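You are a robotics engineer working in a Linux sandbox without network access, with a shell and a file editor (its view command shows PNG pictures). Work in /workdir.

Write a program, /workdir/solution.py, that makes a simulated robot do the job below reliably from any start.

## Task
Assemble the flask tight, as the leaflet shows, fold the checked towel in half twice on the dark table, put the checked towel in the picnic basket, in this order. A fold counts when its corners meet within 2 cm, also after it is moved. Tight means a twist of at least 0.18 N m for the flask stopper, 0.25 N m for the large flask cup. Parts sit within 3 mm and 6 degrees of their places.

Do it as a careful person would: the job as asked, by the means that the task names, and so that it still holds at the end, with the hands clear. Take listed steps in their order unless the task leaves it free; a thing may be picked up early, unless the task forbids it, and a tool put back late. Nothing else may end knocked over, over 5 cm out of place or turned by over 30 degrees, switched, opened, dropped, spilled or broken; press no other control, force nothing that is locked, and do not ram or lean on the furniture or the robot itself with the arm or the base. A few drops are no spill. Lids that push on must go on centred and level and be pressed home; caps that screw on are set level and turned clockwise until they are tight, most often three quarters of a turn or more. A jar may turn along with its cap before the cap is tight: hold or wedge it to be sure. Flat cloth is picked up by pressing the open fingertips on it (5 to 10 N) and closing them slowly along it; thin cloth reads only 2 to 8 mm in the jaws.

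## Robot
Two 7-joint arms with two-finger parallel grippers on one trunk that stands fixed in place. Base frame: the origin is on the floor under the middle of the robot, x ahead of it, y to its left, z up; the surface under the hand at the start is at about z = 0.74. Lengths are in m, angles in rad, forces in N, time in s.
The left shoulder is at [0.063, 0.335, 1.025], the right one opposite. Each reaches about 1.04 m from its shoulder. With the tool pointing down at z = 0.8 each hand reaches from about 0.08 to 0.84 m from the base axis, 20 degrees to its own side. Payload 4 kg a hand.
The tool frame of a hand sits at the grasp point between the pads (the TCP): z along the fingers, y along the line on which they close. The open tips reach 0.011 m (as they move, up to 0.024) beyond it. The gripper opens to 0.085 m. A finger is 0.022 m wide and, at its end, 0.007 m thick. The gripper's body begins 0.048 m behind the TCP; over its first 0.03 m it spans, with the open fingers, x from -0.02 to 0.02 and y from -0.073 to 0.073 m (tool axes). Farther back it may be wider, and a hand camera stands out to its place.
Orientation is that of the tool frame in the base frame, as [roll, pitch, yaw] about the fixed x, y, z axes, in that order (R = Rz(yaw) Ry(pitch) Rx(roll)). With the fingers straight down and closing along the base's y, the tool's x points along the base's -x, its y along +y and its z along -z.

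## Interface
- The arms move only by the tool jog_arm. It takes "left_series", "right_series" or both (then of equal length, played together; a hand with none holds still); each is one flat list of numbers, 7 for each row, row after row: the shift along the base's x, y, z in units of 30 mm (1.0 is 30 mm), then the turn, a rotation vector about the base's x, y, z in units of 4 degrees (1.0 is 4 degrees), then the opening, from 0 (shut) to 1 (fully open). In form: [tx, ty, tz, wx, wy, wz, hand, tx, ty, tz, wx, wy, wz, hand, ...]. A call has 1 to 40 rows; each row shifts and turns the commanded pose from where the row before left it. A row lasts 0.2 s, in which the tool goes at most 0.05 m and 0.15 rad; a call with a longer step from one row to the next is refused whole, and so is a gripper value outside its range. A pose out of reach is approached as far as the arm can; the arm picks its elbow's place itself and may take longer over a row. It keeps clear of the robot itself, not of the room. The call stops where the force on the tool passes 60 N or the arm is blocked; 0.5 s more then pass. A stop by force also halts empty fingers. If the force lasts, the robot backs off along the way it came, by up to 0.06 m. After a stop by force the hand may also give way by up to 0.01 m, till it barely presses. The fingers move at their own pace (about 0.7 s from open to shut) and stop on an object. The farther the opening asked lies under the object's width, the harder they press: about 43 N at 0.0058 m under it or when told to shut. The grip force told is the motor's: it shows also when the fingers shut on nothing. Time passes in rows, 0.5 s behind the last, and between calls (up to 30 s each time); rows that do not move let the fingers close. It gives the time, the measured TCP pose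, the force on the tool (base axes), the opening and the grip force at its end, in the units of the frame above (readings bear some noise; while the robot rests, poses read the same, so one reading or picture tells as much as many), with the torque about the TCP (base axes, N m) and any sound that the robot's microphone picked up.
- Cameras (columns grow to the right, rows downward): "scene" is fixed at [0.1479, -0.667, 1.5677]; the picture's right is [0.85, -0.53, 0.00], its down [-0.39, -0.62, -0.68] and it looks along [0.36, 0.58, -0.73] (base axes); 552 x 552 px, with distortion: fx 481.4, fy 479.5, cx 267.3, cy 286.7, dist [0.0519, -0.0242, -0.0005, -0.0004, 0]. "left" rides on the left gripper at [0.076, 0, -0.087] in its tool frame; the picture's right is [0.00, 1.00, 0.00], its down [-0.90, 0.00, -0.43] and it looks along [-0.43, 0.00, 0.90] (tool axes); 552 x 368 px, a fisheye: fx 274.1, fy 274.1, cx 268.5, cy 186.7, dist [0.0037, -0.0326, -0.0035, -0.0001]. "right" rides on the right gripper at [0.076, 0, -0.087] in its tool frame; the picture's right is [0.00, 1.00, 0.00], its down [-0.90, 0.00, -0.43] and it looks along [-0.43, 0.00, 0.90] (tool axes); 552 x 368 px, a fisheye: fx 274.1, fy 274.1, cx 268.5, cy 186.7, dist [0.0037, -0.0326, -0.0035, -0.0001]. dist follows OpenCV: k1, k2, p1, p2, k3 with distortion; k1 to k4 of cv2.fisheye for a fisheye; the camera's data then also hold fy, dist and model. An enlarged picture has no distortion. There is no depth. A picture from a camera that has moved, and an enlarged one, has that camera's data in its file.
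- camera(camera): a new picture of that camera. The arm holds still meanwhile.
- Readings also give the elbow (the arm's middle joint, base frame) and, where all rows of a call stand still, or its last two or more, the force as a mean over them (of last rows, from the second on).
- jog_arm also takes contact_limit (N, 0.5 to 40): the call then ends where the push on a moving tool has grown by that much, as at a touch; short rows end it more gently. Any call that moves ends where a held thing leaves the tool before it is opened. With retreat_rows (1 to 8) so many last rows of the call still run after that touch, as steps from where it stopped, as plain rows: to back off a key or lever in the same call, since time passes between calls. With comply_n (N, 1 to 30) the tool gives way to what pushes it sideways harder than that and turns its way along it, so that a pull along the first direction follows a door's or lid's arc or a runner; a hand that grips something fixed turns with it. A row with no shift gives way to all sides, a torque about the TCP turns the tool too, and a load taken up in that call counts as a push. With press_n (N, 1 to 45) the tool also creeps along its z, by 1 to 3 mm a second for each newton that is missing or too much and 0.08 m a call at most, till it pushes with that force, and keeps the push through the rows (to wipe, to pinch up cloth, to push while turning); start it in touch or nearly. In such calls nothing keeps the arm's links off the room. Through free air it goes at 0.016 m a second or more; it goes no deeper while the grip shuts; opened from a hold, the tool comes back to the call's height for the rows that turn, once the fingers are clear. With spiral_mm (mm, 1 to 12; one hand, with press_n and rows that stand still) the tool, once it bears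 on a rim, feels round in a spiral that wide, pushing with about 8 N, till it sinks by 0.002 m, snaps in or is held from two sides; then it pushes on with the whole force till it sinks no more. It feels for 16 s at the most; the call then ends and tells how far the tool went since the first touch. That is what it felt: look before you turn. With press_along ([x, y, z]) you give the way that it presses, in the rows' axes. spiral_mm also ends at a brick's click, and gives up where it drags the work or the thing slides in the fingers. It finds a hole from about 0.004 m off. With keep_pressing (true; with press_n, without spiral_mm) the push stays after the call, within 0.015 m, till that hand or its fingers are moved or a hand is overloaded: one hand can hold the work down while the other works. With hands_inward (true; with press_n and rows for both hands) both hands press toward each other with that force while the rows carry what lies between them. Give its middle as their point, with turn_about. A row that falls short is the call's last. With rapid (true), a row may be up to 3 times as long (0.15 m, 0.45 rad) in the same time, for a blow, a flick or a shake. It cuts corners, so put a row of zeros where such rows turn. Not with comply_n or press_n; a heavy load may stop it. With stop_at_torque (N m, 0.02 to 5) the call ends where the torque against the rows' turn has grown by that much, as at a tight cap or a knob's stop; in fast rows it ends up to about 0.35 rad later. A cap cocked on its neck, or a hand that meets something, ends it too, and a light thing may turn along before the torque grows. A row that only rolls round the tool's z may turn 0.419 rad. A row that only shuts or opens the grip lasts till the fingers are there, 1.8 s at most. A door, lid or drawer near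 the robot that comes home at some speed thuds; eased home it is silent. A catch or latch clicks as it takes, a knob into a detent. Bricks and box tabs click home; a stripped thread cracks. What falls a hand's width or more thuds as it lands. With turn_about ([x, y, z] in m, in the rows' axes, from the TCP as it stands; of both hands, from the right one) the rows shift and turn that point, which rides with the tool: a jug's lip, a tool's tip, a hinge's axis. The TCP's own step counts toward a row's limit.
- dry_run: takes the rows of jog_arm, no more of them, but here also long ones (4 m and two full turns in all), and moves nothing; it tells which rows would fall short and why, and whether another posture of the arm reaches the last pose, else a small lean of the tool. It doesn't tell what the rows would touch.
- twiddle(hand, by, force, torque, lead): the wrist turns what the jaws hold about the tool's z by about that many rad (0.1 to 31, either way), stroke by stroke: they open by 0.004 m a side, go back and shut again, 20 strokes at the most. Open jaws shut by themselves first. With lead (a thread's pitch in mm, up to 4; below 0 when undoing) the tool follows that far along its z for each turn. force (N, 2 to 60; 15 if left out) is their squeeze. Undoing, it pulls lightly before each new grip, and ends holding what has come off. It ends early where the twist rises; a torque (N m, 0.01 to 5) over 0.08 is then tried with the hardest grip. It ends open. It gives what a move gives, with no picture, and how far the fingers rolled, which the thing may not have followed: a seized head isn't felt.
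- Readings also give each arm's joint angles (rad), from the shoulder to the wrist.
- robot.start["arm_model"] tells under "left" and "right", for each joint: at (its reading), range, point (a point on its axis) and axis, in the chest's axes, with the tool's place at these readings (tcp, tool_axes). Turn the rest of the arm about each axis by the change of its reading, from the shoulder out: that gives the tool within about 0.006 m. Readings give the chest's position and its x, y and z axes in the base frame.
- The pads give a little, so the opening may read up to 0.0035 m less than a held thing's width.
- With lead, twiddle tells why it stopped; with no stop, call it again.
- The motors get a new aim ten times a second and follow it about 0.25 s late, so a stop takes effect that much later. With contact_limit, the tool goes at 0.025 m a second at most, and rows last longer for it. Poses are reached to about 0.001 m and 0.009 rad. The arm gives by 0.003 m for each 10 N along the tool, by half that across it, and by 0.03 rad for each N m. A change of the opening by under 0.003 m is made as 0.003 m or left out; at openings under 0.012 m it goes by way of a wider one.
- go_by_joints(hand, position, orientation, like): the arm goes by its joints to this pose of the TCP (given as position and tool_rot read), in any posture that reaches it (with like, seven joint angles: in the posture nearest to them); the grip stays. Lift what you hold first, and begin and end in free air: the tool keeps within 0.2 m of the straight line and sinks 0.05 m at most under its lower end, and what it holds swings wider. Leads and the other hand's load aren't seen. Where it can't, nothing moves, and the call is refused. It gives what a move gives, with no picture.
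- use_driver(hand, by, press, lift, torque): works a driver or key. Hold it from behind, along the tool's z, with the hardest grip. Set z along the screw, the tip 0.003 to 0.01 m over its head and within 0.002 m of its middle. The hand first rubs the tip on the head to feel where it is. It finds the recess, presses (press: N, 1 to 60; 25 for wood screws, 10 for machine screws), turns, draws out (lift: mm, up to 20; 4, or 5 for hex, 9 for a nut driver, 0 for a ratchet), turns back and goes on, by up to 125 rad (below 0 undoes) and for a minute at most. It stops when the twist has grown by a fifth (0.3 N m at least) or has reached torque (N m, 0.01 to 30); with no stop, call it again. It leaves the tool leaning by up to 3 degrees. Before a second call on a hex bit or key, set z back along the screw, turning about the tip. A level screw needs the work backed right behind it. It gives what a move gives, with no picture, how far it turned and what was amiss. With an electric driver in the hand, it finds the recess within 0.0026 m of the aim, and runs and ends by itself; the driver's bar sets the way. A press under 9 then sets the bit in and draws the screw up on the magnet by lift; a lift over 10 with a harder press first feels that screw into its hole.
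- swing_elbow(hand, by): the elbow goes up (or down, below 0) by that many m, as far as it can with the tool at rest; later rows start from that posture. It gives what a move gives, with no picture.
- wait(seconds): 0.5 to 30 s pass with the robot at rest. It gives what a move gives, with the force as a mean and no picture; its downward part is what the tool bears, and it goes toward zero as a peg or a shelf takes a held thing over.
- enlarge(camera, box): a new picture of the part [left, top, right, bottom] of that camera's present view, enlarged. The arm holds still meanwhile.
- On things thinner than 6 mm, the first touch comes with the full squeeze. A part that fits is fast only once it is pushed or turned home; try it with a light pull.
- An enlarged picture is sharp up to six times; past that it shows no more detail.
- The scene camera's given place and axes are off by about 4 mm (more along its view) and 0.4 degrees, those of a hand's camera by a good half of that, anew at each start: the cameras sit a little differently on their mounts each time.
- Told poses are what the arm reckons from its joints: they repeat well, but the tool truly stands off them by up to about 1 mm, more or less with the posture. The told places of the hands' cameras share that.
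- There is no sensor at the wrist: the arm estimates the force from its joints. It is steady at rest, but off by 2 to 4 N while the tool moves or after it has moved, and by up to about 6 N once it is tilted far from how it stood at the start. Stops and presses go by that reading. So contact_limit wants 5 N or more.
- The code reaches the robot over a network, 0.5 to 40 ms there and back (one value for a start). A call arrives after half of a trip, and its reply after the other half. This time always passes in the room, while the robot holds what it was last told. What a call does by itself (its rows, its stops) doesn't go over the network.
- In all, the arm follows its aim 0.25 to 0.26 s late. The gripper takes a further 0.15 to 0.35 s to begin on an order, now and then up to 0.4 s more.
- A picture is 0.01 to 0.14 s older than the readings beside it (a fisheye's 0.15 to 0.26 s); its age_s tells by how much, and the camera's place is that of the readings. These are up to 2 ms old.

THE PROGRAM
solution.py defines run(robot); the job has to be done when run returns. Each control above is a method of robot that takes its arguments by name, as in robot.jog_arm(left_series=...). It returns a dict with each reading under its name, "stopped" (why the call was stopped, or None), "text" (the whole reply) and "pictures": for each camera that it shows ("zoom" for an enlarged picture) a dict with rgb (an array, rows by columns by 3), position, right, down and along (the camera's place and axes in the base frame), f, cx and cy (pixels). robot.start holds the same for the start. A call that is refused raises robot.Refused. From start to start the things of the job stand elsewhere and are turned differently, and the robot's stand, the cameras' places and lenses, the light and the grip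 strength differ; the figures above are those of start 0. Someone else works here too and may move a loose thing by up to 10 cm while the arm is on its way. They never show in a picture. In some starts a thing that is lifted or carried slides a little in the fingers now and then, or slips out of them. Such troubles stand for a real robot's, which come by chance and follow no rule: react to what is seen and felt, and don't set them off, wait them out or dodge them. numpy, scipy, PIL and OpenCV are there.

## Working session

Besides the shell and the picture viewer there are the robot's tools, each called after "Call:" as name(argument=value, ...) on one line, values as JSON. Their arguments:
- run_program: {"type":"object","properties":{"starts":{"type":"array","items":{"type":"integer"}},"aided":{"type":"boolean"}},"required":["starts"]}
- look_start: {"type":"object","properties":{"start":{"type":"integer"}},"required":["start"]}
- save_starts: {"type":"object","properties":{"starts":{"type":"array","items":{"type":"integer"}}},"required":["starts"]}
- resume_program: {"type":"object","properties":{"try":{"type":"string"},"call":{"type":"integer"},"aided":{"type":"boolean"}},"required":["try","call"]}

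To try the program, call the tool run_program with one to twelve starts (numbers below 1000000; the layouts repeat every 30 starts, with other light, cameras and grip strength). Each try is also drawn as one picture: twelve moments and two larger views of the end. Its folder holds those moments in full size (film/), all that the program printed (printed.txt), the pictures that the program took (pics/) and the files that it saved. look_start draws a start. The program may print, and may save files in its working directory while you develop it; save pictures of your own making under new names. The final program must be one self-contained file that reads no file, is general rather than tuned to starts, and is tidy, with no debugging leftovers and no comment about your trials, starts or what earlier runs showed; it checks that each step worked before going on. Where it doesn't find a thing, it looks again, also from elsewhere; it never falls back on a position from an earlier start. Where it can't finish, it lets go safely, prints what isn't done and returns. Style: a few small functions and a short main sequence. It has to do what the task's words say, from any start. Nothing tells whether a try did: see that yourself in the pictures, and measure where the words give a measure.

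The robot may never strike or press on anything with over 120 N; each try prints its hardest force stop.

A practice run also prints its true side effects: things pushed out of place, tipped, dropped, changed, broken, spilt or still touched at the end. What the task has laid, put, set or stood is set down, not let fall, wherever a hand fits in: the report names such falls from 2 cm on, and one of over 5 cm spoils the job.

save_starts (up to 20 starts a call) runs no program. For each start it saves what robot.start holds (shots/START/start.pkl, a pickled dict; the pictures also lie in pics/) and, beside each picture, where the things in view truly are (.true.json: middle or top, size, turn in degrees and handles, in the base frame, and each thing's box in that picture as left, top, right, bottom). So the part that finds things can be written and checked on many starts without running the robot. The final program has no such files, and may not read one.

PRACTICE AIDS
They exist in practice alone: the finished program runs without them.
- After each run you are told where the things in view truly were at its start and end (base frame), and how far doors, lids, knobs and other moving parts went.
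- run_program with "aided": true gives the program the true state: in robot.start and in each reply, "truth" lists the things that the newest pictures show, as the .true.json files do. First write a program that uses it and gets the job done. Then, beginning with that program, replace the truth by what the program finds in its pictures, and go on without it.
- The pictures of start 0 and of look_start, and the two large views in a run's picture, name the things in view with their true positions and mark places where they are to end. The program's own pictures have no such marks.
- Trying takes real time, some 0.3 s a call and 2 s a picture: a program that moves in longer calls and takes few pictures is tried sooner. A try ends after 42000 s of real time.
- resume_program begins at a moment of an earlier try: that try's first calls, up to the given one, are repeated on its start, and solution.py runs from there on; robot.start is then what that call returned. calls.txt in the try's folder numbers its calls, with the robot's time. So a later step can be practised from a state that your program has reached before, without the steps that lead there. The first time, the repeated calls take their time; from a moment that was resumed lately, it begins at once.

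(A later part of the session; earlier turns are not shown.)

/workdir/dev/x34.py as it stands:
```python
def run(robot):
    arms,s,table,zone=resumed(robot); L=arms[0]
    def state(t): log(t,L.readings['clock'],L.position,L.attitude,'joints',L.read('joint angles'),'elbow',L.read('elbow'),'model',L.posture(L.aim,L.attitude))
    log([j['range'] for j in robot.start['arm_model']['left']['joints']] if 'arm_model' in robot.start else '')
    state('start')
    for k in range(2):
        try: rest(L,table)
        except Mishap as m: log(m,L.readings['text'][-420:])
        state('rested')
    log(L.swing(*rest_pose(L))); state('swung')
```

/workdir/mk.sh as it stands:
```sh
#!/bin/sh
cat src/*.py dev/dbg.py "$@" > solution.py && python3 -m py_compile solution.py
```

```bash
cd /workdir && cat dev/x33.py dev/cloth.py dev/dbg.py; cat /tmp/t.py; cat dev/sights.py
```

```text
CAP=5000
_see=see_towel
def see_towel(arms,table,zone):
    if V.get('spreading') and _t.time()-T0>CAP: raise Failure('time')
    return _see(arms,table,zone)
def shot(arm,table,xy,tag):
    try: v=look_closely(arm,table,xy)
    except Mishap as m: return log('   no shot',tag,m)
    pickle.dump((v,corners(arm),xy,V['layout']),open('shot_%d_%s.pkl'%(V['k'],tag),'wb'))
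def medium(arm,table,xy,tag,r=0.15):
    att=np.array([0,0.25,0]); travel(arm,table,draw_in(arm,lens_over(at(xy,0),att,0.36),att),att,pause=3)
    v=arm.close_up(at(xy,0.005),r); pickle.dump((v,corners(arm),xy,V['layout']),open('shot_%d_%s.pkl'%(V['k'],tag),'wb'))
def shots(arms,table,o,tag):
    for e in (1,-1):
        for a in arms: shot(a,table,o.corner(e,-a.winding)[0],'%s_%s%s'%(tag,'nf'[e>0],a.side[0]))
def packet_shots(arms,table,K,centre,u,tag):
    L,R=arms; v=heading(bearing(u)+np.pi/2); u=u*np.sign(u@(centre-K)); v=v*np.sign(v@(centre-K))
    medium(R,table,K+0.108*u+0.078*v,tag+'_m')
    for n,p in (('u',K+0.213*u),('v',K+0.155*v),('k',K)): shot(R,table,p,tag+'_'+n)
def F1(arms,table,zone,outline,lean):
    poses={}; c=scene(arms[0],'FLAT'); near=c[np.argsort(c[:,0])[:2],:2]; near=near[np.argsort(-near[:,1])]
    for arm,side,n in zip(arms,(outline.left,-outline.left),near):
        middle=outline.edge(outline.centre+0.17*side,-outline.ahead)+SHORT/2*outline.ahead; log('   F1 aim',arm.side,round(1000*((middle-n)@outline.ahead-SHORT/2),1))
        poses[arm]=stance(arm,table,at(outline.edge(middle,side)-0.014*side,0),bearing(-side))
    approach(poses); pinch(poses,0.041); carrier=Carrier(arms,table)
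    carrier.carry([(carrier.middle,SHORT/2+0.01,carrier.axis)])
    carrier.lay(zone.y,SHORT/2,np.clip(0.56,table.front+0.2,zone.far-0.07),0.012,lean); log('   F1 tilts',[a.attitude for a in arms])
    release(arms)
def F2(arms,table,zone,outline,kind,lean):
    def on_ridge(arm,rise,slope,short=0.0,back=0.0):
        along,depth,pitch=holds[arm]; attitude=np.array([yaw,pitch+slope,0])
        crest=at(hems-back*ahead,rise)+along*np.append(np.cos(slope)*ahead,np.sin(slope))
        return crest+(depth-short-tip_reach(0))*tool_axes(attitude)[:,2],attitude
    far,near=arms if zone.y>-0.03 else arms[::-1]
    middle=np.mean([outline.edge(outline.centre+0.04*outline.ahead,end) for end in (outline.left,-outline.left)],0)
    c=scene(arms[0],'STRIP'); off=(c[:,:2].mean(0)-middle)@outline.left; log('   F2 aim off',round(1000*off,1),'far',far.side); middle=middle+off*outline.left
    fold=outline.edge(middle,outline.ahead)-0.017*outline.ahead-far.winding*0.001*outline.left
    hems=outline.edge(middle,-outline.ahead); ahead,yaw=(fold-hems)/length(fold-hems),bearing(fold-hems)
    holds={far:(length(fold-hems),0.02,-0.37),near:(0.04,0.015 if kind>1 else 0.018,0.15)}
    S=0.75 if kind<2 else 0.55
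    poses={far:stance(far,table,at(fold,0),yaw,-0.22),near:on_ridge(near,0,0.55,0.07,0.03)}
    approach(poses); pinch({far:poses[far]},0.046,0.003); rel(arms,'d:pinched')
    follow({far:[on_ridge(far,0.002,slope) for slope in (0.3,0.42,0.55)]},step=0.015); squeeze(far); rel(arms,'d:s55')
    near.width=0.06
    if kind==0:
        follow({far:[on_ridge(far,0.002,S)],near:[on_ridge(near,0.002,S,0.07,0.02)]},step=0.015); rel(arms,'d:s75')
    if kind==2:
        follow({far:[on_ridge(far,0.002,0.8)],near:[on_ridge(near,0.002,0.75,0.07,0.04)]},step=0.015,pause=1); rel(arms,'d:s80')
        follow({far:[on_ridge(far,0.002,S)],near:[on_ridge(near,0.002,S,0.07,0.03)]},step=0.015); rel(arms,'d:back')
    if kind==3:
        follow({far:[on_ridge(far,0.03,0.5)],near:[on_ridge(near,0.01,0.55,0.07,0.03)]},step=0.015,pause=1); rel(arms,'d:up')
        peek_scene(near,'up',at(hems+0.06*ahead,0.04),0.13)
        follow({far:[on_ridge(far,0.006,S)]},step=0.015); rel(arms,'d:back')
    first=0.55 if kind==1 else S
    follow({near:[on_ridge(near,0.002,first,short) for short in (0.055,0)]},step=0.02,pause=1)
    if kind==1:
        near.grip(0.03); rel(arms,'d:guided'); follow({a:[on_ridge(a,0.004,S)] for a in arms},step=0.01,pause=1); rel(arms,'d:s75')
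    peek(near,'astride %d.%d'%(V['k'],kind),r=0.07); peek_scene(near,'astride',at(hems+0.06*ahead,0.04),0.13)
    near.grip(0); squeeze(near); st(arms,'clamped'); rel(arms,'d:clamped')
    if near.opening>0.007:
        release(arms,0.04); raise Mishap('the ridge of the second fold came out double')
    stations=[(0.015,0.55)]*(kind<2)+[(0.035,0.35),(0.1,0.12),(LONG/2+0.025,0.12,0,max(hems[0]-0.42,0))]
    follow({arm:[on_ridge(arm,*station) for station in stations] for arm in arms},step=0.02)
    carrier=Carrier(arms,table); carrier.keep_pitches()
    carrier.carry([(carrier.middle,LONG/2+0.01,axis) for axis in (carrier.axis,ABREAST)],step=0.025,pause=2)
    rel(arms,'turned'); peek_scene(near,'turned',at(carrier.middle,0.12),0.17)
    carrier.lay(np.clip(0.05,zone.y,zone.y+0.1),LONG/2,table.front+0.225,0.006,lean); log('   F2 tilts',[a.attitude for a in arms]); rel(arms,'F2 laid')
    release(arms)
def lay_in_basket(arm,table):
    def along_basket(stations):
        centre,angle=table.basket
        return [stance(arm,table,at(centre+along*heading(angle),height),angle-np.pi/2,lean,-roll) for along,height,roll in stations]
    def carry(route,**options):
        if not follow({arm:route},**options) or not holding([arm],0.003): raise Mishap("the towel did not follow the hand")
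    tips,(yaw,lean,roll)=tips_of(arm)[:2],arm.attitude; R=V['roll']; rel([arm],'hems clamped')
    carry([stance(arm,table,at(tips+[back,0],height),yaw,lean,share*roll) for back,height,share in ((0.005,0.04,0.9),(0.05,0.14,0.4),(0.11,0.22,0),(0.11,0.28,0))],pause=2)
    rel([arm],'lifted')
    carry(along_basket([(-0.185,0.28,0)]),pause=3)
    table.set_basket(find_basket([arm.picture()]) or table.basket)
    carry(along_basket([(-0.185,0.28,0),(-0.185,0.22,0)]),pause=2)
    carry(along_basket([(-0.13,0.19,0),(-0.03,0.12,0.3*R),(0.03,0.06,0.7*R),(0.072,0.022,R)]),step=0.02)
    rel([arm],'in basket'); release([arm],0.03)
def gap_of(c): return length(c[:,None]-c).max()
def run(robot):
    arms=L,R=arms_of(robot); s,table,zone=prelude(arms); V['layout']=s; dice=np.random.default_rng(s); packed=False
    for k in range(9):
        n=[10,19,27,13,29,21,22,3,4,8,16,24].index(s); V['k']=k
        kind,lean1,lean2,V['roll']=(n+k)%4,0.4*((n//4+k)%2),0.45*((n//2+k//2+k)%2),(0.35,-0.1,-0.5)[(n+k)%3]
        log('ATTEMPT',k,'kind',kind,'lean',lean1,lean2,'roll',V['roll'],'real',round(_t.time()-T0))
        try:
            V['spreading']=True
            if packed: fetch(arms,table,zone)
            packed=False; shed(arms,table,zone)
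            o=spread_out(arms,table,zone,dice); V['spreading']=False
            if not all(a.lens_error.any() for a in arms):
                for a in arms:
                    try: calibrate_on_checks(a,table,o.centre-0.13*a.winding*o.left)
                    except Mishap as m: log('   ',m)
                o=see_towel(arms,table,zone)
            shots(arms,table,o,'flat'); F1(arms,table,zone,o,lean1)
            o=see_towel(arms,table,zone); gaps(L); fits(o,SHORT/2,LONG,0.01); shots(arms,table,o,'strip'); c=corners(R)
            if c is not None and max(length(c[0]-c[3]),length(c[1]-c[2]))>0.03: raise Mishap('the first fold came out askew')
            F2(arms,table,zone,o,kind,lean2)
            o=see_towel(arms,table,zone); gaps(L); c=corners(L); fits(o,LONG/2+0.002,SHORT/2,0.01); rest(L,table)
            if gap_of(c)<0.06: packet_shots(arms,table,c[:,:2].mean(0),o.centre,o.ahead,'packet')
            if gap_of(c)>0.03: raise Mishap('the second fold came out askew')
            rest(R,table)
            overhang,roll,dip=(0.03,0.7,0.036) if table.front>STAND+0.09 else (0.026,0.55,0.02)
            hems=push_out(arms,table,o,overhang); rest(L,table); packed=True
            clamp_hems(R,table,hems[1],roll,dip); lay_in_basket(R,table)
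            o,inside=see_basket(arms,table); gaps(L); c=corners(L); K=c[:,:2].mean(0)
            packet_shots(arms,table,K,table.basket[0],heading(table.basket[1]),'basket')
            if c[:,2].max()-c[:,2].min()>0.011:
                R.width=0; p=stance(R,table,at(K+0.008*(table.basket[0]-K)/length(table.basket[0]-K),0.018),table.basket[1])
                if p: travel(R,table,p[0]+0.05*UP,p[1]); R.go(p[0]); R.go(pause=6,press_n=4); lift([R],0.08); R.grip(JAWS); rel(arms,'patted')
            raise Mishap('done')
        except Mishap as m: log('REDO',m)
        except (Failure,robot.Refused) as f: log('FAILED',f); break

import time as _t, pickle
T0=_t.time()
def tw(a,tag=''):
    t=tru(a,'checked towel')
    if t is None: log(tag,'no truth'); return None
    c=np.array(t['own_corners']); log(tag,'t',a.readings['clock'],'real',round(_t.time()-T0),str(np.round((c-[0,0,TABLE])*1000).astype(int).tolist()).replace(' ',''),'open',t['lies_open'],{k:v for k,v in t.items() if k not in('centre','own_corners','lies_open','top_z')} or ''); return c
def scene(a,tag=''):
    a.call('camera',camera='scene'); return tw(a,tag)
def arms_of(robot):
    R=dict(robot.start); return Arm(robot,'left',R),Arm(robot,'right',R)
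def which(a):
    a.call('camera',camera='scene'); b=tru(a,'picnic basket')['top']
    return min(LAYOUTS,key=lambda s:length(np.array(LAYOUTS[s]['basket'][:2])-b[:2]))
def true_table(s):
    Y=LAYOUTS[s]; cx,cy=Y['table']; t=Table.__new__(Table); t.grid=g=Grid((0.1,-1.1),(1.05,0.95),0.005); x,y=np.moveaxis(g.xy,-1,0)
    t.front,t.back=cx-0.26,cx+0.25; t.top=(abs(x-cx)<0.26)&(abs(y-cy)<1); t.parts={p.name:p for p in (FLASK,*PARTS)}
    t.tall=(x>Y['leaf'][0]-0.0725)&(abs(y-Y['leaf'][1])<0.21)|(x>cx+0.08)&(y>cy+0.2)
    b=Y['basket']; t.clutter=t.tall|(y>cy+0.11)
    t.to_tall,t.to_clutter=t.distances(t.tall),t.distances(t.clutter); t.things={}; t.walls=t.tall&False; t.set_basket((np.array(b[:2]),np.radians(b[2]+90)))
    depth=Y['leaf'][0]-0.0725-t.front
    zone=Zone(t.front+min(depth,0.367),float(np.clip(0,b[1]+0.125+0.26,cy+0.11-0.3)))
    return t,zone
def prelude(arms):
    """set the loose parts down along the back of the table, by their true places"""
    s=which(arms[0]); Y=LAYOUTS[s]; cx,cy=Y['table']; table,zone=true_table(s); log('layout',s,Y['table'],zone)
    play({a:a.line([0.42,a.aim[1],1.15]) for a in arms})
    for a in arms: a.swing(*rest_pose(a))
    byname={p.name:p for p in (FLASK,*PARTS)}; gone=set()
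    def update():
        for n,p in byname.items():
            t=tru(arms[0],n)
            if t and n not in gone: table.things[n]=Thing(np.array(t['centre'][:2]),p)
    for n,xy in Y['parts'].items(): table.things[n]=Thing(np.array(xy),byname[n])
    arms[0].call('camera',camera='scene'); update()
    global locate
    def locate(arm,table,name):
        arm.picture(); update(); return table.things[name]
    inside=lambda xy:(xy[...,0]<table.front+0.38)&(xy[...,1]<zone.y+0.4)
    for k in range(14):
        todo=[n for n,t in table.things.items() if inside(t.xy)]
        if not todo: break
        n=min(todo,key=lambda n:-table.things[n].xy[1]-0.3*(n==FLASK.name))
        xy=table.grid.xy[::2,::2].reshape(-1,2); xy=xy[~inside(xy)&(table.grid.lookup(table.to_clutter,xy)>0.03)&(xy[:,0]<table.back-0.03)&(xy[:,0]>table.front+0.03)&(table.apart(xy,[n])>0.068)]
        xy=xy[np.argsort(-xy[:,0]-0.3*xy[:,1])]
        try: move(arms,table,n,xy)
        except Failure as f:
            log('prelude',f)
            for a in arms:
                if a.load: a.go(at([table.front-0.06,a.aim[1]],0.2),(0,0,0)); let_go(a)
            if not isinstance(f,Mishap): table.things.pop(n,None); gone.add(n)
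            else: arms[0].picture(); update()
    for a in arms: rest(a,table)
    log('prelude done',arms[0].readings['clock'],round(_t.time()-T0),{n:t.xy for n,t in table.things.items()})
    return s,table,zone
PK=[]
def keep(v,tag,c=None):
    im=np.ascontiguousarray(v['rgb'][...,::-1]); s=300/max(im.shape[:2]); im=cv2.resize(im,None,fx=s,fy=s,interpolation=cv2.INTER_AREA); o=np.zeros((300,300,3),np.uint8); o[:im.shape[0],:im.shape[1]]=im
    if c is not None:
        for k,q in enumerate(project(v,c)*s):
            if np.all(np.abs(q)<1000): cv2.circle(o,(int(q[0]),int(q[1])),4,(255,0,0),1); cv2.putText(o,str(k),(int(q[0])+5,int(q[1])),0,0.45,(255,0,0),1)
    cv2.putText(o,tag,(3,14),0,0.5,(0,255,0),1); PK.append(o)
    t=PK+[o*0]*(-len(PK)%4); cv2.imwrite('peek.png',np.vstack([np.hstack(t[i:i+4]) for i in range(0,len(t),4)]))
def corners(a):
    t=tru(a,'checked towel'); return None if t is None else np.array(t['own_corners'])
def peek(a,tag,p=None,r=0.045):
    v=a.close_up(tips_of(a) if p is None else p,r); keep(v,tag+' '+a.side[0],corners(a))
def peek_scene(a,tag,p,r=0.3):
    cam=a.call('camera',camera='scene')['pictures']['scene']; c=corners(a); q=project(cam,p); w=r*cam['f']/length(p-cam['position'])
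    v=a.call('enlarge',camera='scene',box=[int(x) for x in np.clip([q[0]-w,q[1]-w,q[0]+w,q[1]+w],0,552)])['pictures']['zoom']; keep(v,tag,c)

V={}; N=[0]
def rel(arms,tag): return scene(list(arms)[0],'   '+tag)
def st(arms,tag): log('   ',tag,*[f"{a.side[0]} {1000*a.opening:.1f}/{float(a.read('finger_force')):.0f}" for a in arms])
def draw(views,o,c=None):
    g=o.grid; P=g.level(0.003); im=np.where((g.xy[...,1]>o.centre[1])[...,None],sample(views[0],P),sample(views[1],P))[...,::-1].astype(np.uint8)
    im[o.mask&~morph(o.mask,cv2.MORPH_ERODE,1)]=(0,255,0); im=im[::-1,::-1].copy(); px=lambda p:tuple(int(v) for v in (np.array(g.shape)-1-(p[:2]-g.low)/g.pitch)[::-1])
    for p in o.vertices: cv2.circle(im,px(p),2,(0,0,255),-1)
    for k,p in enumerate([] if c is None else c): cv2.circle(im,px(p),3,(255,0,0),1); cv2.putText(im,str(k),(px(p)[0]+5,px(p)[1]),0,0.4,(255,0,0),1)
    m=int(np.clip(px(o.centre)[0],150,im.shape[1]-150)); V['grid']=g,m; return im[20:240,m-150:m+150].copy()
def record(arms,views,table,zone,o):
    c=corners(arms[-1]); tw(arms[-1],'SIGHT %d size %s area %.3f miss %s'%(N[0],np.round(o.size*1000),o.area/LONG/SHORT,[round(1000*o.corner(e,b)[1]) for e in (-1,1) for b in (1,-1)]))
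    pickle.dump((views,c,V.get('layout'),tuple(zone)),open('sight%d.pkl'%N[0],'wb')); cv2.imwrite('sight%d.png'%N[0],draw(views,o,c)); N[0]+=1
def mark(points):
    f='sight%d.png'%(N[0]-1); im=cv2.imread(f); g,m=V['grid']
    for p in points:
        q=(np.array(g.shape)-1-(p[:2]-g.low)/g.pitch)[::-1]-[m-150,20]; cv2.drawMarker(im,(int(q[0]),int(q[1])),(255,0,255),cv2.MARKER_TILTED_CROSS,8,2)
    cv2.imwrite(f,im)
def resumed(robot):
    arms=arms_of(robot); s=which(arms[0]); table,zone=true_table(s); V['layout']=s; return arms,s,table,zone
def gaps(a):
    c=scene(a,'RESULT'); d=c[:,None]-c; log('   max gap xy %.0f xyz %.0f'%(1000*length(d[...,:2]).max(),1000*length(d).max()),'pairs',[round(1000*length(c[i]-c[j])) for i,j in((0,3),(1,2),(0,1),(3,2))])

def begin(arms):
    V['layout']=s=which(arms[0]) if 'truth' in arms[0].readings else 0; log('layout',s,LAYOUTS[s]['table'])
def miss(arm,name,xy,first=False):
    if first: return np.round(1000*(xy[:2]-LAYOUTS[V['layout']]['parts'][name])).astype(int)
    t=tru(arm,name); return None if t is None else (np.round(1000*(xy[:2]-t['centre'][:2]),1),t.get('tilt'))


import json, time
np.set_printoptions(precision=4, suppress=True, linewidth=200)
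def log(*a):
    with open('log.txt','a') as f: print(*[round(float(v),4) if isinstance(v,(float,np.floating)) else v for v in a],file=f)
def show(a,tag):
    L=a.readings; h=a.side
    log(f'  {tag} {h[0]} t',L['clock'],np.round(a.position,4),np.round(a.attitude,2),'F',L[h+'_ft_force'],'T',L[h+'_ft_torque'],'op',L[h+'_opening'],L[h+'_finger_force'])
    for l in L['text'].split('\n'):
        if not l.startswith(('clock','left_','right_','chest','left joints','right joints')): log('      >',l[:200])
def tru(a,n):
    for t in a.readings.get('truth',[]):
        if t['name']==n: return {k:v for k,v in t.items() if k not in('name','size','box','corners')}
_call=Arm.call
def _logged(self,control,**k):
    r=_call(self,control,**k)
    if control in('jog_arm','go_by_joints') and (r['stopped'] or 'out of reach' in r['text']) and 'contact_limit' not in k:
        log('   !!',r['clock'],[l[:130] for l in r['text'].split('\n') if not l.startswith(('clock','left_','right_','chest','left joints','right joints'))][-1:],*([[r[h+k] for k in('_elbow','_position','_joint angles')] for h in('left','right')] if 'blocked' in r['text'] else []))
    return r
Arm.call=_logged
exec(open("/workdir/dev/sights.py").read())
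sys.path.insert(0,'/workdir/dev'); from shots import sheet
D={d[0]:d[1:] for d in pickle.load(open('/tmp/D.pkl','rb'))}
CELLS=Grid([-0.024]*2,[0.036]*2,0.0004).xy
def patch(view,xy,inward,z=0.005):
    return cv2.GaussianBlur(sample(view,np.dstack([xy+CELLS@inward,np.full(CELLS.shape[:2],TABLE+z)])),(0,0),0.8)
def sharp(view,xy,inward):
    rgb=patch(view,xy,inward); depth=CELLS.min(-1); t=tones(rgb,np.median(rgb[depth>0.012],0))
    dark=t[...,0]+t[...,1]<-0.55
    seeds=np.uint8(np.select([dark,depth>0.012,depth>0,depth>-0.017],[cv2.GC_BGD,cv2.GC_FGD,cv2.GC_PR_FGD,cv2.GC_PR_BGD],cv2.GC_BGD))
    cv2.setRNGSeed(0); im=np.uint8(np.clip(160+t*[100,200,200],0,255))
    m=blobs(morph(morph(cv2.grabCut(im,seeds,None,None,None,3,cv2.GC_INIT_WITH_MASK)[0]%2,cv2.MORPH_CLOSE,4),cv2.MORPH_OPEN,3))[0]
    cloth=CELLS[m]; tip=cloth[cloth.max(1)<0.028].min(0)
    return rgb,m,xy+tip@inward,length(cloth-tip).min()
def rise(v1,v2,xy,inward):
    zs=np.arange(0,0.034,0.001); cost=[]
    def edges(v,z,s):
        im=np.log(cv2.GaussianBlur(patch(v,xy,inward,z),(0,0),s)+8); return np.concatenate(np.gradient(im,axis=(0,1)),-1)
    for z in zs:
        a,b=edges(v1,z,2.5),edges(v2,z,1.5); G=lambda x:ndimage.gaussian_filter(x.sum(-1),7)
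        cost.append(G(a*b)/np.sqrt(G(a*a)*G(b*b)))
    return zs[np.argmax(cost,0)],np.max(cost,0)
T=[]
for n in sorted({k[:-2] for k in D if k.endswith('_k')}):
    R={}
    for t in 'kuv':
        v,c,xy,a,b=D[n+'_'+t]; rgb,m,tip,miss=sharp(v,xy,np.array([a,b])); R[t]=tip,miss
        im=np.clip(rgb*170/np.percentile(rgb,90),0,255).astype(np.uint8)[...,::-1].copy(); im[m&~morph(m,cv2.MORPH_ERODE,1)]=(0,255,0); cv2.putText(im,n.replace('ket','')+t,(1,10),0,0.35,(255,0,0),1)
        if t=='k':
            T.append(im[:150,:150]); z,q=rise(v,D[n+'_m'][0],xy,np.array([a,b])); h=cv2.applyColorMap(np.uint8(z/0.034*255),cv2.COLORMAP_JET); h[q<0.8]=0; h[m&~morph(m,cv2.MORPH_ERODE,1)]=255; T.append(h[:150,:150])
    v,c,xy,a,b=D[n+'_k']; L,W=(R['u'][0]-R['k'][0])@a,(R['v'][0]-R['k'][0])@b; q=(c[:,:2]-R['k'][0])@np.array([a,b]).T
    print('%-13s L %.1f W %.1f'%(n,1000*L,1000*W),'miss',np.array([1000*R[t][1] for t in 'kuv']),'true spread',1000*np.ptp(q,axis=0),'tip err',1000*q.min(0),'z',np.round(1000*(c[:,2]-TABLE)),'xy %.0f xyz %.0f'%(1000*length(q[:,None]-q).max(),1000*length(c[:,None]-c).max()))
sheet(T,8)
import sys,glob,pickle,re,numpy as np,cv2
for f in ('a_core','b_see','c_table','d_flask','e_cloth','f_towel'): exec(open(f'/workdir/src/{f}.py').read())
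for f in ('layouts','cloth'): exec(open(f'/workdir/dev/{f}.py').read())
def log(*a): pass
np.set_printoptions(precision=1,suppress=True,linewidth=200)
def events(run):
    """(start, attempt, kind, sight number) of the sights that came just before F1, F2, the pack and the end"""
    for d in sorted(glob.glob(f'/workdir/runs/{run}_start*')):
        n=k=None; results=0; seen=set()
        for l in open(d+'/log.txt'):
            if l.startswith('ATTEMPT'): k=int(l.split()[1]); results=0
            m=re.match(r'SIGHT (\d+)',l)
            if m: n=int(m[1])
            if l.startswith('FLAT'): yield d,k,'flat',n
            if l.startswith('RESULT') and results<3: yield d,k,('strip','packet','basket')[results],n; results+=1
def sight(d,n):
    views,c,lay,zone=pickle.load(open(f'{d}/sight{n}.pkl','rb')); table,_=true_table(lay); return views,c,table,Zone(*zone)
import time as _t
```

```bash
cd /workdir && cat src/d_flask.py
```

```text
# ---------------------------------------------------------------- finding and carrying parts

Load = namedtuple("Load", "part hang")      # hang: the TCP's height above the part's foot
LEANS = (0, 0.2, 0.35, 0.5, 0.65)           # pitches that take a hand beyond its upright reach


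def lens_over(point, attitude, distance=0.187):
    """Where the TCP stands when the hand camera is straight above this point."""
    return point + distance * UP - tool_axes(attitude) @ LENS


def measure(arm, thing):
    """The thing, placed exactly by its top face as seen from above; None if it doesn't stand upright about there."""
    part, top = thing.part, at(thing.xy, thing.part.height)
    picture = arm.close_up(top, part.rim + 0.016)
    centre, contrast = fit_rims(picture, top, rims_of(part), 0.009)
    face = sample(picture, (centre + max((part.hole + part.rim) / 2, part.rim - 0.003) * SPOKES)[None])
    unlike = np.percentile(stray(tones(face, arm.wood), part), 80)
    plain = np.arange(max(part.hole + 0.0014, 0.004), part.rim - 0.0014, 0.0002)
    rings = rim_contrast(picture, centre, plain).max() if len(plain) > 10 else 0
    log("measure", part.name, part.height, (centre - top)[:2], "c", contrast / len(rims_of(part)), "u", unlike, "r", rings, "true", miss(arm, part.name, centre))
    if contrast < part.clear * len(rims_of(part)) or unlike > 0.65 or rings > 0.36 and thing.tilt != 0:
        return None
    return Thing(centre[:2], part)


def examine(arm, thing):
    """How a thing that was dropped stands or lies, as seen from above; None if it isn't about there."""
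    picture = arm.close_up(at(thing.xy, thing.part.radius), extent(thing.part) + 0.03)
    merit, xy, tilt, toward = fit_silhouette(picture, arm.wood, thing.part, thing.xy)
    log("examine", thing.part.name, merit, xy, tilt, toward, V["fits"], tru(arm, thing.part.name))
    fallen = Thing(xy, thing.part, tilt, toward) if merit > 0.27 else None
    return measure(arm, fallen if fallen and tilt == UPSIDE_DOWN else thing) or fallen


def look_around(arm, table, thing, wide):
    """Likely places of a thing, from new pictures near where it was or over a wide stretch of the table."""
    views, name = [], thing.part.name
    for x in (table.front + 0.14, table.back - 0.14) if wide else thing.xy[:1]:
        for sideways in (-0.3, -0.1, 0.1, 0.3) if wide else (-0.09, 0, 0.09):
            target = at((x, thing.xy[1] + sideways), 0)
            attitude = np.array([bearing(target - arm.shoulder) / 2, 0.2, 0])
            travel(arm, table, draw_in(arm, lens_over(target, attitude, 0.44), attitude), attitude, pause=3)
            views.append(arm.picture())

    def free(xy):
        return table.holds(xy) & (table.apart(xy, [name]) > 0.03) & (length(xy - thing.xy) < (0.6 if wide else 0.2))

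    upright = candidates(thing.part, views, free)
    if thing.tilt == 0:
        return upright
    fallen = fallen_candidates(thing.part, views, free)
    return fallen[:1] + upright[:1] + fallen[1:] + upright[1:]


def locate(arm, table, name):
    """Look straight down on a thing and note how it stands; search for it if it isn't there."""
    last = table.things[name]
    for search in (None, "near", "wide", "wide"):
        for xy in look_around(arm, table, last, search == "wide") if search else [last.xy] * (last.tilt == 0):
            table.things[name] = guess = last._replace(xy=xy)
            top = at(xy, last.part.height)
            room, attitude = best_attitude(arm, table, lambda pose: [lens_over(top, pose)], arm.width, LEANS)
            if room > 0:
                travel(arm, table, lens_over(top, attitude), attitude, pause=3)
                thing = measure(arm, guess) if last.tilt == 0 else examine(arm, guess)
                if thing:
                    table.things[name] = thing
                    return thing
        table.things[name] = last = last._replace(tilt=None) if search == "wide" else last
    raise Failure(f"the {name} is nowhere to be seen")


def grasp_point(thing, attitude):
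    """Where the TCP stands to hold a thing by its top."""
    part = thing.part
    tips = at(thing.xy, max(part.height - part.hold, 0.002 + 0.011 * np.sin(attitude[1])))
    return tips - tip_reach(2 * part.waist) * tool_axes(attitude)[:, 2]


def open_width(part):
    return min(2 * part.waist + 0.022, JAWS)


def grasp_attitude(arm, table, thing, pitch=0, **choice):
    """The best attitude with this pitch in which the arm can take or leave a thing, or None."""
    def poses_of(attitude):
        return [grasp_point(thing, attitude) + lift * UP for lift in (0, 0.05)]

    room, attitude = best_attitude(arm, table, poses_of, open_width(thing.part), [pitch], [thing.part.name], **choice)
    return attitude if room > 0.003 else None


def holds(arm):
    return abs(arm.opening - 2 * arm.load.part.waist) < 0.004


def pick(arm, table, thing, attitude):
    """Take hold of a thing that was just located."""
    name, grasp = thing.part.name, grasp_point(thing, attitude)
    arm.width = open_width(thing.part)
    travel(arm, table, grasp + (thing.part.hold + 0.012) * UP, attitude)
    if not arm.go(grasp + 0.001 * UP, contact_limit=9):
        raise Mishap(f"the fingers met something beside the {name}")
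    arm.settle(grasp, attitude)
    arm.grip(0)
    arm.load = Load(thing.part, grasp[2] - TABLE)
    del table.things[name]
    show(arm, "picked " + name)
    if not holds(arm):
        raise Mishap(f"the fingers missed the {name}")


def let_go(arm):
    """Open the fingers and draw them up off the load."""
    part, arm.load = arm.load.part, None
    arm.grip(min(2 * part.waist + 0.016, JAWS))
    arm.go(arm.aim + (part.hold + 0.01) * UP)


def lower(arm, table, xy, attitude):
    """Carry the load to this place and lower it till it touches the table."""
    stand = grasp_point(Thing(xy, arm.load.part), attitude)
    travel(arm, table, stand + 0.025 * UP, attitude)
    arm.go(stand - 0.003 * UP, contact_limit=6)


def put_down(arm, table, spots):
    """Stand the load on the first of these places that the arm can get to."""
    part = arm.load.part
    for xy in spots:
        attitude = grasp_attitude(arm, table, Thing(xy, part), arm.attitude[1])
        if attitude is not None:
            lower(arm, table, xy, attitude)
            table.things[part.name] = Thing(xy, part)
            return let_go(arm)
    raise Failure(f"there is no room for the {part.name}")


def turning_place(arm, table, name, pitches, heights):
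    """A free place, and a yaw with which the hand can swing from the first pitch and height to the second there."""
    stations = [*zip(pitches, heights)] + [(pitch, max(heights) + 0.04) for pitch in np.linspace(*pitches, 4)]
    choices = []
    for xy in table.spots(name, arm.aim[:2], 0.14):
        for yaw in bearing(xy - arm.shoulder[:2]) + np.outer([1.6, 1.9, 1.3, 2.2, 1, 0.6, 0.2], [1, -1]).ravel():
            poses = [(at(xy, height), np.array([yaw, pitch, 0])) for pitch, height in stations]
            if all(arm.reaches(*pose) and arm.posture(*pose)[5] > 0.3 and abs(arm.posture(*pose)[6]) < 2.6 for pose in poses):
                choices.append((hand_room(table, poses, 2 * arm.load.part.waist + 0.02), xy, yaw))
                if choices[-1][0] > 0.005:
                    return xy, yaw
    room, *place = max(choices, key=lambda choice: choice[0], default=[-1])
    if room < -0.012:
        raise Failure(f"there is no room to turn the {name} upright")
    return place


def pad_point(height, pitch, width):
    """The point between the pads (tool axes) that takes a thing at this height; for a low one, their lower corner."""
    inset = min(0.011, (height - 0.002) / (np.cos(pitch) + abs(np.sin(pitch))))
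    return np.array([np.clip(-pitch / 0.3, -1, 1) * (0.011 - inset), 0, tip_reach(width) - inset])


def tip_up(arm, shape, xy, tilt, pitches):
    """Take the part between the fingers anew at the first pitch, lift it, and set it down at the second."""
    width, height = 2 * shape.grip[0], grip_height(shape, tilt)
    first, second = (np.array([arm.attitude[0], pitch, 0]) for pitch in pitches)
    arm.grip(width + 0.008)
    play({arm: [(at(xy, height) - tool_axes(attitude) @ pad_point(height, attitude[1], width), attitude)
                for attitude in np.linspace(arm.attitude, first, 16)[1:]]})
    arm.grip(0)
    show(arm, "regripped")
    rested = at(xy, grip_height(shape, tilt - np.ptp(pitches))) - tool_axes(second) @ pad_point(height, first[1], width)
    above = at(rested, np.hypot(*shape.grip) + 0.035)
    if not holds(arm) or not (arm.go(above, step=0.02) and arm.go(above, second)):
        raise Mishap(f"the {arm.load.part.name} got away")
    arm.go(rested - 0.003 * UP, contact_limit=7)
    show(arm, "tipped")


def lying_grasp(arm, table, thing):
    """A fallen part as a lump that is taken from above, and the attitude for that (camera toward its top at best) or None."""
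    part, height = thing.part, grip_height(SHAPES[thing.part.name], thing.tilt)
    top = part.height if thing.tilt == UPSIDE_DOWN else height + part.radius
    lump = Thing(thing.xy, part._replace(radius=max(part.radius, part.height / 2), waist=SHAPES[part.name].grip[0],
                                         height=top, hold=top - height + 0.011))
    attitudes = (grasp_attitude(arm, table, lump, yaws=thing.toward + np.arange(-2 * np.pi, 5, step))
                 for step in ([0.15] if thing.tilt == UPSIDE_DOWN else [2 * np.pi, np.pi]))
    return lump, next((attitude for attitude in attitudes if attitude is not None), None)


def stand_up(arm, table, thing):
    """Carry a fallen part to a roomy place and turn it upright there, in one or two strokes.
    A flask that is held with its neck away from the camera is only laid there, to be taken the other way round."""
    part, tilt, (lump, attitude) = thing.part, thing.tilt, lying_grasp(arm, table, thing)
    turns = [tilt] if tilt < UPSIDE_DOWN else [2.0] if part is SEAL else [LYING, LYING]
    forward = tilt == UPSIDE_DOWN or np.cos(attitude[0] - thing.toward) > 0
    pitches = turns[0] * np.array([-0.35, 0.65] if forward else [0.65, -0.35])
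    pick(arm, table, lump, attitude)
    xy, yaw = turning_place(arm, table, part.name, pitches, (0.025, max(0.025, part.height / 2)))
    lower(arm, table, xy, np.array([yaw, 0, 0]))
    for done in range(len(turns) if forward or part.name != FLASK.name else 0):
        tip_up(arm, SHAPES[part.name], xy, tilt - sum(turns[:done]), pitches)
    arm.load, table.things[part.name] = None, Thing(xy, part, None)
    arm.grip(open_width(lump.part))
    arm.go(arm.aim - 0.06 * arm.axes[:, 2])
    arm.go(at(arm.aim, max(part.height + 0.05, 0.15)))
    arm.go(attitude=[yaw, 0, 0])


def pick_up_fallen(arms, table, thing):
    """Stand a fallen part up with the nearer arm that can take it; if neither can, move its nearest neighbour away."""
    for arm, other in sorted((arms, arms[::-1]), key=lambda pair: length(thing.xy - pair[0].shoulder[:2])):
        if lying_grasp(arm, table, thing)[1] is not None:
            rest(other, table)
            return stand_up(arm, table, thing)
    standing = {name: length(other.xy - thing.xy) for name, other in table.things.items() if other.tilt == 0}
    if min(standing.values(), default=1) > 0.14:
        raise Failure(f"the {thing.part.name} lies where no hand can take it")
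    name = min(standing, key=standing.get)
    move(arms, table, name, table.spots(name, table.things[name].xy, 0.15))


def find(arm, other, table, name):
    """Locate a thing with this arm, and get it upright if it has fallen over."""
    for _ in range(7):
        rest(other, table)
        if elbow_astray(arm) and not arm.load:
            rest(arm, table)
        thing = locate(arm, table, name)
        if thing.tilt == 0:
            return thing
        if arm.load:
            raise Mishap(f"the {name} has fallen over")
        pick_up_fallen((arm, other), table, thing)
    raise Failure(f"the {name} would not stand")


def move(arms, table, name, spots):
    """Carry a thing to the first of these places that one of the arms can bring it to."""
    arms = sorted(arms, key=lambda arm: length(table.things[name].xy - arm.shoulder[:2]))
    thing = find(*arms, table, name)
    grasps = [(arm, grasp_attitude(arm, table, thing, pitch)) for pitch in LEANS for arm in arms]
    for xy in spots:
        for arm, attitude in grasps:
            if attitude is not None and grasp_attitude(arm, table, Thing(xy, thing.part), attitude[1]) is not None:
                if arm is not arms[0] and length(find(*arms[::-1], table, name).xy - thing.xy) > 0.008:
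                    raise Mishap(f"the {name} was shifted")
                pick(arm, table, table.things[name], attitude)
                return put_down(arm, table, [xy])
    raise Failure(f"neither hand can move the {name}")


def recover(arms, table):
    """After a mishap: stand a held part on the table, or note where one was lost."""
    for arm in arms:
        if arm.load:
            part = arm.load.part
            if holds(arm):
                put_down(arm, table, table.spots(part.name, arm.aim[:2], 0.11))
            else:
                table.things[part.name] = Thing(arm.position[:2], part)
                let_go(arm)
            table.things[part.name] = Thing(table.things[part.name].xy, table.parts[part.name], None)


def persist(arms, table, step, *arguments):
    """Do a step, starting it anew after each mishap."""
    for _ in range(6):
        try:
            recover(arms, table)
            return step(arms, table, *arguments)
        except Mishap as mishap:
            print(f"{mishap}; trying again")
            log("MISHAP", mishap); show(arms[0], "mishap"); show(arms[1], "mishap")
    raise Failure(f"{step.__name__} kept going wrong")


# ---------------------------------------------------------------- assembling the flask

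def workable(arms, table, xy, margin=0.0):
    """Whether the first arm can build on a flask here while the second holds it from the side."""
    builder, holder = (length(xy - arm.shoulder[:2]) for arm in arms)
    return np.min([builder - 0.355, 0.605 - builder, holder - 0.725, 0.975 - holder,
                   table.grid.lookup(table.to_tall, xy) - 0.145, xy[..., 0] - table.front - 0.04], 0) > margin


def work_spots(arms, table):
    spots = table.spots(FLASK.name, table.things[FLASK.name].xy, 0.12)
    return spots[workable(arms, table, spots, 0.007)]


def share_roles(arms, table):
    """(builder, holder): the arm that can take more of the parts builds."""
    def merit(pair):
        within = sum(grasp_attitude(pair[0], table, table.things[part.name]) is not None for part in PARTS)
        return len(work_spots(pair, table)) > 0, within

    return max((arms, arms[::-1]), key=merit)


def calibrate(arm, table, point, sight):
    """Find a camera's sideways error by looking down on a point from three sides; sight() tells where it seems to be."""
    equations, sightings = [], []
    for turn in (-1.4, 0, 1.4):
        attitude = np.array([bearing(point - arm.shoulder) + turn, 0, 0])
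        travel(arm, table, lens_over(point, attitude), attitude, pause=3)
        sightings.append(sight())
        equations.append(np.hstack([np.eye(2), arm.axes[:2, :2]]))
    solution, residue = np.linalg.lstsq(np.vstack(equations), np.hstack(sightings), rcond=None)[:2]
    log("calibrate", arm.side, solution, np.sqrt(residue))
    if residue[0] > 0.001 ** 2:
        raise Mishap("the camera's sightings disagree")
    arm.lens_error += np.append(solution[2:], 0)


def calibrate_on_flask(arms, table):
    def sight():
        seen = measure(arms[0], flask)
        if not seen:
            raise Mishap("the flask went out of sight")
        return seen.xy

    flask = find(*arms, table, FLASK.name)
    calibrate(arms[0], table, at(flask.xy, FLASK.height), sight)


def set_up(arms, table, apart):
    """Stand the flask where both arms can work on it, unless it is there and so far from the loose parts."""
    xy = table.things[FLASK.name].xy
    if table.things[FLASK.name].tilt != 0 or not workable(arms, table, xy) or table.apart(xy, [FLASK.name]) < apart:
        move(arms, table, FLASK.name, work_spots(arms, table))


def in_hand(arm):
    """The edges on the load's top as the hand camera sees them, on a grid that is fixed in the hand."""
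    part, hang = arm.load
    arm.go(pause=1)
    top = arm.position + arm.axes[:, 2] * (hang - part.height)
    cells = Grid([-part.rim - 0.008] * 2, [part.rim + 0.008] * 2, 0.0003).xy
    view = np.sqrt(sample(arm.close_up(top, part.rim + 0.012), top + cells @ arm.axes[:, :2].T))
    edges = np.sqrt(length(np.concatenate(np.gradient(cv2.GaussianBlur(view, (0, 0), 1.5), axis=(0, 1)), -1)))
    return edges, length(cells)


def slip(part, before, after):
    """How far the load's top has shifted between two sights of it in the hand."""
    (first, radius), (second, _), inner = before, after, (slice(20, -20),) * 2
    rims = np.min([np.abs(radius - rim) for rim in rims_of(part)], 0) < 0.005
    match = cv2.matchTemplate(second, np.float32((first - first[rims].mean()) * rims)[inner], cv2.TM_CCORR)
    log("slip", np.subtract(cv2.minMaxLoc(match)[3], 20) * 0.3)
    return 0.0003 * length(np.subtract(cv2.minMaxLoc(match)[3], 20))


def take(arms, table, part):
    """The builder takes a part with its fingers upright, once it stands where that can be done."""
    builder = arms[0]
    if grasp_attitude(builder, table, table.things[part.name]) is None:
        spots = table.spots(part.name, table.things[FLASK.name].xy, 0.12)
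        move(arms, table, part.name, (xy for xy in spots if grasp_attitude(builder, table, Thing(xy, part)) is not None))
    thing = find(*arms, table, part.name)
    attitude = grasp_attitude(builder, table, thing)
    if attitude is None:
        raise Mishap(f"the {part.name} got out of reach")
    pick(builder, table, thing, attitude)


def lower_onto(arm, xy, depth):
    """Lower the TCP over the flask, feeling for the way in if need be; True if it bears at that height.
    A thread may take hold somewhat higher."""
    for spiral, slack in ((0, 0.003), (3, 0.007 if arm.load.part.thread else 0.003)):
        if spiral:
            arm.go(pause=2, press_n=8, spiral_mm=spiral)
            show(arm, "spiral")
            xy = arm.position[:2]
        touched = not arm.go(at(xy, depth - 0.012), pause=1, contact_limit=7)
        log("over seat", arm.position[2] - TABLE - depth, touched)
        if arm.position[2] - TABLE < depth + slack:
            return touched
    return False


def hold_flask(holder, table, xy):
    """Take the flask by its sleeve from the side and press it to the table; returns the way back."""
    def approach(turn):
        attitude = np.array([bearing(xy - holder.shoulder[:2]) + turn, 1.35, 0])
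        back = -np.append(heading(attitude[0]), 0)
        return [(at(xy, height) + out * back, attitude) for out, height in ((0.2, 0.37), (0.1, 0.115), (0, 0.092))]

    ways = [way for way in map(approach, (0, 0.15, -0.15, 0.3, -0.3)) if all(holder.reaches(*pose) for pose in way)]
    ways.sort(key=lambda way: -min(hand_room(table, way, JAWS, but=[FLASK.name]), 0.015))
    holder.grip(JAWS)
    way = next((way for way in ways if holder.swing(*way[0])), None)
    if way is None:
        raise Mishap("the second hand cannot reach the flask")
    holder.go(*way[1])
    holder.settle(*way[2])
    holder.grip(0)
    holder.go(pause=3, press_n=16, press_along=[0, 0, -1], keep_pressing=True)
    show(holder, "holding")
    return way[::-1]


def release_flask(holder, way):
    holder.go(holder.position + 0.0003 * UP)
    holder.grip(JAWS)
    for pose in way[1:]:
        holder.go(*pose)
    holder.swing(*rest_pose(holder))


def tighten(arm, part):
    """Screw the held part down its whole thread; True once a further stroke meets the full twist at its start."""
    turned = 0
    for _ in range(4):
        reply = arm.call("twiddle", hand=arm.side, by=20, force=20, torque=TWISTS[part.name], lead=1000 * LEAD)
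        arm.resync()
        arm.width = arm.opening
        turned += reply["fingers rolled"]
        show(arm, "twiddle"); log("   ", tru(arm, part.name))
        if "twist at the wrist rose" in reply["text"] and reply["fingers rolled"] < 1:
            return turned > 0.7 * 2 * np.pi * part.thread / LEAD
    return False


def topped_with(part):
    """The flask with this part on top; till the large cup is on, it is still taken by its own shoulder."""
    height = part.seat + part.height
    topped = part._replace(name=FLASK.name, radius=FLASK.radius, height=height)
    return topped if part is LARGE_CUP else topped._replace(waist=FLASK.waist, hold=height - RING.seat - RING.height - 0.002)


def mount(arms, table, part):
    """Take a part and seat it on the flask."""
    builder, holder = arms
    set_up(arms, table, 0.06)
    take(arms, table, part)
    hang, gripped = builder.load.hang, in_hand(builder)
    xy, flask = find(*arms, table, FLASK.name)[:2]
    if not workable(arms, table, xy):
        raise Mishap("the flask was shifted")
    if slip(part, gripped, in_hand(builder)) > 0.0015 or not holds(builder):
        raise Mishap(f"the {part.name} slid in the fingers")
    attitude = np.array([bearing(xy - builder.shoulder[:2]), 0, 0])
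    travel(builder, table, at(xy, flask.height + hang + 0.025), attitude)
    builder.settle(at(xy, flask.height + hang + 0.01), attitude)
    if not lower_onto(builder, xy, max(part.seat + part.thread + hang, flask.height - PALM)):
        builder.go(at(builder.aim, flask.height + hang + 0.02))
        raise Mishap(f"the {part.name} did not go on")
    if part is not SLEEVE:
        builder.go(pause=3, press_n=10)
    tight = True
    if part.thread:
        way = hold_flask(holder, table, builder.position[:2])
        tight = tighten(builder, part)
    let_go(builder)
    builder.go(at(builder.aim, max(flask.height, part.seat + part.height) + 0.04))
    if part.thread:
        release_flask(holder, way)
    if not tight:
        raise Failure(f"the {part.name} did not get tight")
    if part.seat + part.height > flask.height:
        table.parts[FLASK.name] = topped_with(part)
        table.things[FLASK.name] = Thing(builder.position[:2], table.parts[FLASK.name])


def assemble(arms):
    """Build the flask up from its parts, in the leaflet's order; returns it as it stands then."""
    views = survey(arms)
    pickle.dump(views, open("survey.pkl", "wb"))
    table = Table(views)
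    for part in (FLASK, *PARTS):
        places = candidates(part, views, lambda xy: table.holds(xy) & (table.apart(xy) > 0.035))
        table.things[part.name] = Thing(places[0] if places else np.array([table.front + 0.2, 0.2]), part)
        log("first", part.name, np.round(V["scores"], 2), miss(arms[0], part.name, table.things[part.name].xy, True))
        table.wipe(table.things[part.name].xy, part.radius)
    arms = share_roles(arms, table)
    log("builder", arms[0].side)
    persist(arms, table, set_up, 0.1)
    persist(arms, table, calibrate_on_flask)
    for part in PARTS:
        persist(arms, table, mount, part)
        log("mounted", part.name, arms[0].readings["clock"])
    flask = persist(arms, table, lambda arms, table: find(*arms, table, FLASK.name))
    rest_both(arms, table)
    return flask
```

```bash
cd /workdir && sed -i '/arm_model/d' dev/x34.py && ./mk.sh dev/layouts.py dev/cloth.py dev/x34.py && ls runs | tail -15 && ls runs/080_start112 | head -80 | tr '\n' ' '; cat dev/met.py
```

```text
078_start89
079_start89
080_start100
080_start103
080_start106
080_start109
080_start111
080_start112
080_start114
080_start117
080_start119
080_start93
080_start94
080_start98
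081_start112
calls.txt film film.png log.txt pics printed.txt solution.py exec(open("/workdir/dev/sights.py").read())
sys.path.insert(0,'/workdir/dev'); from shots import load,tile,sheet
old_cells=towel_cells
def basket_cells(light, red, blue, on_table):
    wicker = morph(np.ma.median(red + blue, 0).filled(0) < -0.25, cv2.MORPH_OPEN, 5)
    foreign = morph(wicker, cv2.MORPH_DILATE, 2) | light.mask.all(0)
    core = checked_cells(light, red, blue, on_table & ~foreign)
    outside = foreign | ~morph(core, cv2.MORPH_DILATE, 13)
    blend = cv2.GaussianBlur(np.ma.median(light + 2 * red + blue, 0).filled(-1), (0, 0), 0.7)
    wood = local_mean(blend, ~morph(core, cv2.MORPH_DILATE, 11), 12)
    bright = blend > np.maximum(wood + 0.2, (wood + local_mean(blend, core, 12)) / 2)
    inside = blobs(morph(core | bright & ~outside, cv2.MORPH_ERODE, 1))[0]
    image = cv2.merge([np.uint8(np.clip(100 + 120 * blend, 0, 255))] * 3)
    cells = cv2.watershed(image, np.int32(np.where(inside, 2, outside))) == 2
    return ndimage.binary_fill_holes(blobs(morph(morph(cells, cv2.MORPH_CLOSE, 2), cv2.MORPH_OPEN, 1))[0])
S={s[0]:s for s in load('*')}; D=[]
for d,k,kind,n in events('080'):
    name=d.split('start')[1]+'.%d_%s'%(k,kind)
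    views,c,table,zone=sight(d,n); towel_cells=basket_cells if kind=='basket' else old_cells; o=Outline(views,table,zone)
    if kind in('flat','strip'):
        for e in (1,-1):
            for s in (1,-1):
                t=name+'_'+'nf'[e>0]+'rl'[s>0]
                if t in S: D.append((t,S[t][1],S[t][2],o.corner(e,s)[0],-e*o.ahead,-s*o.left))
    elif name+'_k' in S:
        c=S[name+'_k'][2]; K=c[:,:2].mean(0); e,s=np.sign((K-o.centre)@o.ahead),np.sign((K-o.centre)@o.left)
        for t,(a,b) in (('k',(e,s)),('u',(-e,s)),('v',(e,-s))):
            xy=o.corner(a,b)[0]
            if kind=='basket' and a>0: xy=o.corner(-1,b)[0]; xy=xy+o.ahead*((c[:,:2]-o.corner(-1,s)[0])@o.ahead).max()
            D.append((name+'_'+t,S[name+'_'+t][1],c,xy,-a*o.ahead,-b*o.left))
        D.append((name+'_m',S[name+'_m'][1],c,K,-e*o.ahead,-s*o.left))
pickle.dump(D,open('/tmp/D.pkl','wb')); print(len(D))
```

Call:
resume_program(try="080_start112", call=67, aided=true)

```text
start 112: the program ran to its end; ended at 130 s after 6 calls; force stops 0; side effects: none; picture: runs/082_start112/film.png
truly, at the start (base frame, m): tea flask middle [0.511, 0.04, 0.821], turned 51.0 degrees; cork sleeve middle [0.673, 0.335, 0.77], turned 95.0 degrees; grip band middle [0.848, 0.136, 0.749], turned 159.0 degrees; shoulder ring middle [0.672, 0.21, 0.745], turned 57.0 degrees; leaf infuser middle [0.518, 0.306, 0.765], turned -73.0 degrees; stopper seal middle [0.467, 0.226, 0.746], turned -147.0 degrees; small flask cup middle [0.776, 0.05, 0.764], turned -139.0 degrees; flask stopper middle [0.558, 0.214, 0.751], turned -28.0 degrees; large flask cup middle [0.675, 0.041, 0.771], turned -152.0 degrees; checked towel middle [0.601, -0.244, 0.762], its own corners [[0.595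, -0.181, 0.741], [0.718, -0.317, 0.741], [0.614, -0.255, 0.797], [0.53, -0.156, 0.741]], 25% lying open; dark table top [0.68, 0.31, 0.74], turned -90.0 degrees; picnic basket top [0.592, -0.452, 0.745], turned -95.0 degrees; picnic basket middle [0.592, -0.452, 0.767], turned -95.0 degrees; flask leaflet middle [0.837, -0.216, 0.883], turned -89.0 degrees
truly, at the end (base frame, m): tea flask middle [0.891, 0.388, 0.821], turned 85.0 degrees; cork sleeve middle [0.891, 0.321, 0.77], turned 120.0 degrees; grip band middle [0.848, 0.136, 0.749], turned 159.0 degrees; shoulder ring middle [0.672, 0.21, 0.745], turned 57.0 degrees; leaf infuser middle [0.891, 0.25, 0.765], turned -47.0 degrees; stopper seal middle [0.821, 0.391, 0.746], turned -53.0 degrees; small flask cup middle [0.776, 0.05, 0.764], turned -139.0 degrees; flask stopper middle [0.83, 0.29, 0.752], turned -11.0 degrees; large flask cup middle [0.675, 0.041, 0.771], turned -152.0 degrees; checked towel middle [0.601, -0.244, 0.762], its own corners [[0.595, -0.181, 0.741], [0.718, -0.317, 0.741], [0.614, -0.255, 0.797], [0.53, -0.156, 0.741]], 25% lying open; dark table top [0.68, 0.31, 0.74], turned -90.0 degrees; picnic basket top [0.592, -0.452, 0.745], turned -95.0 degrees; yellow vented lid middle [0.515, 0.49, 0.75], turned -90.0 degrees; red vented lid middle [0.515, 0.565, 0.75], turned -90.0 degrees; picnic basket middle [0.592, -0.452, 0.767], turned -95.0 degrees; airlock bell middle [0.61, 0.5, 0.755], turned -90.0 degrees
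```

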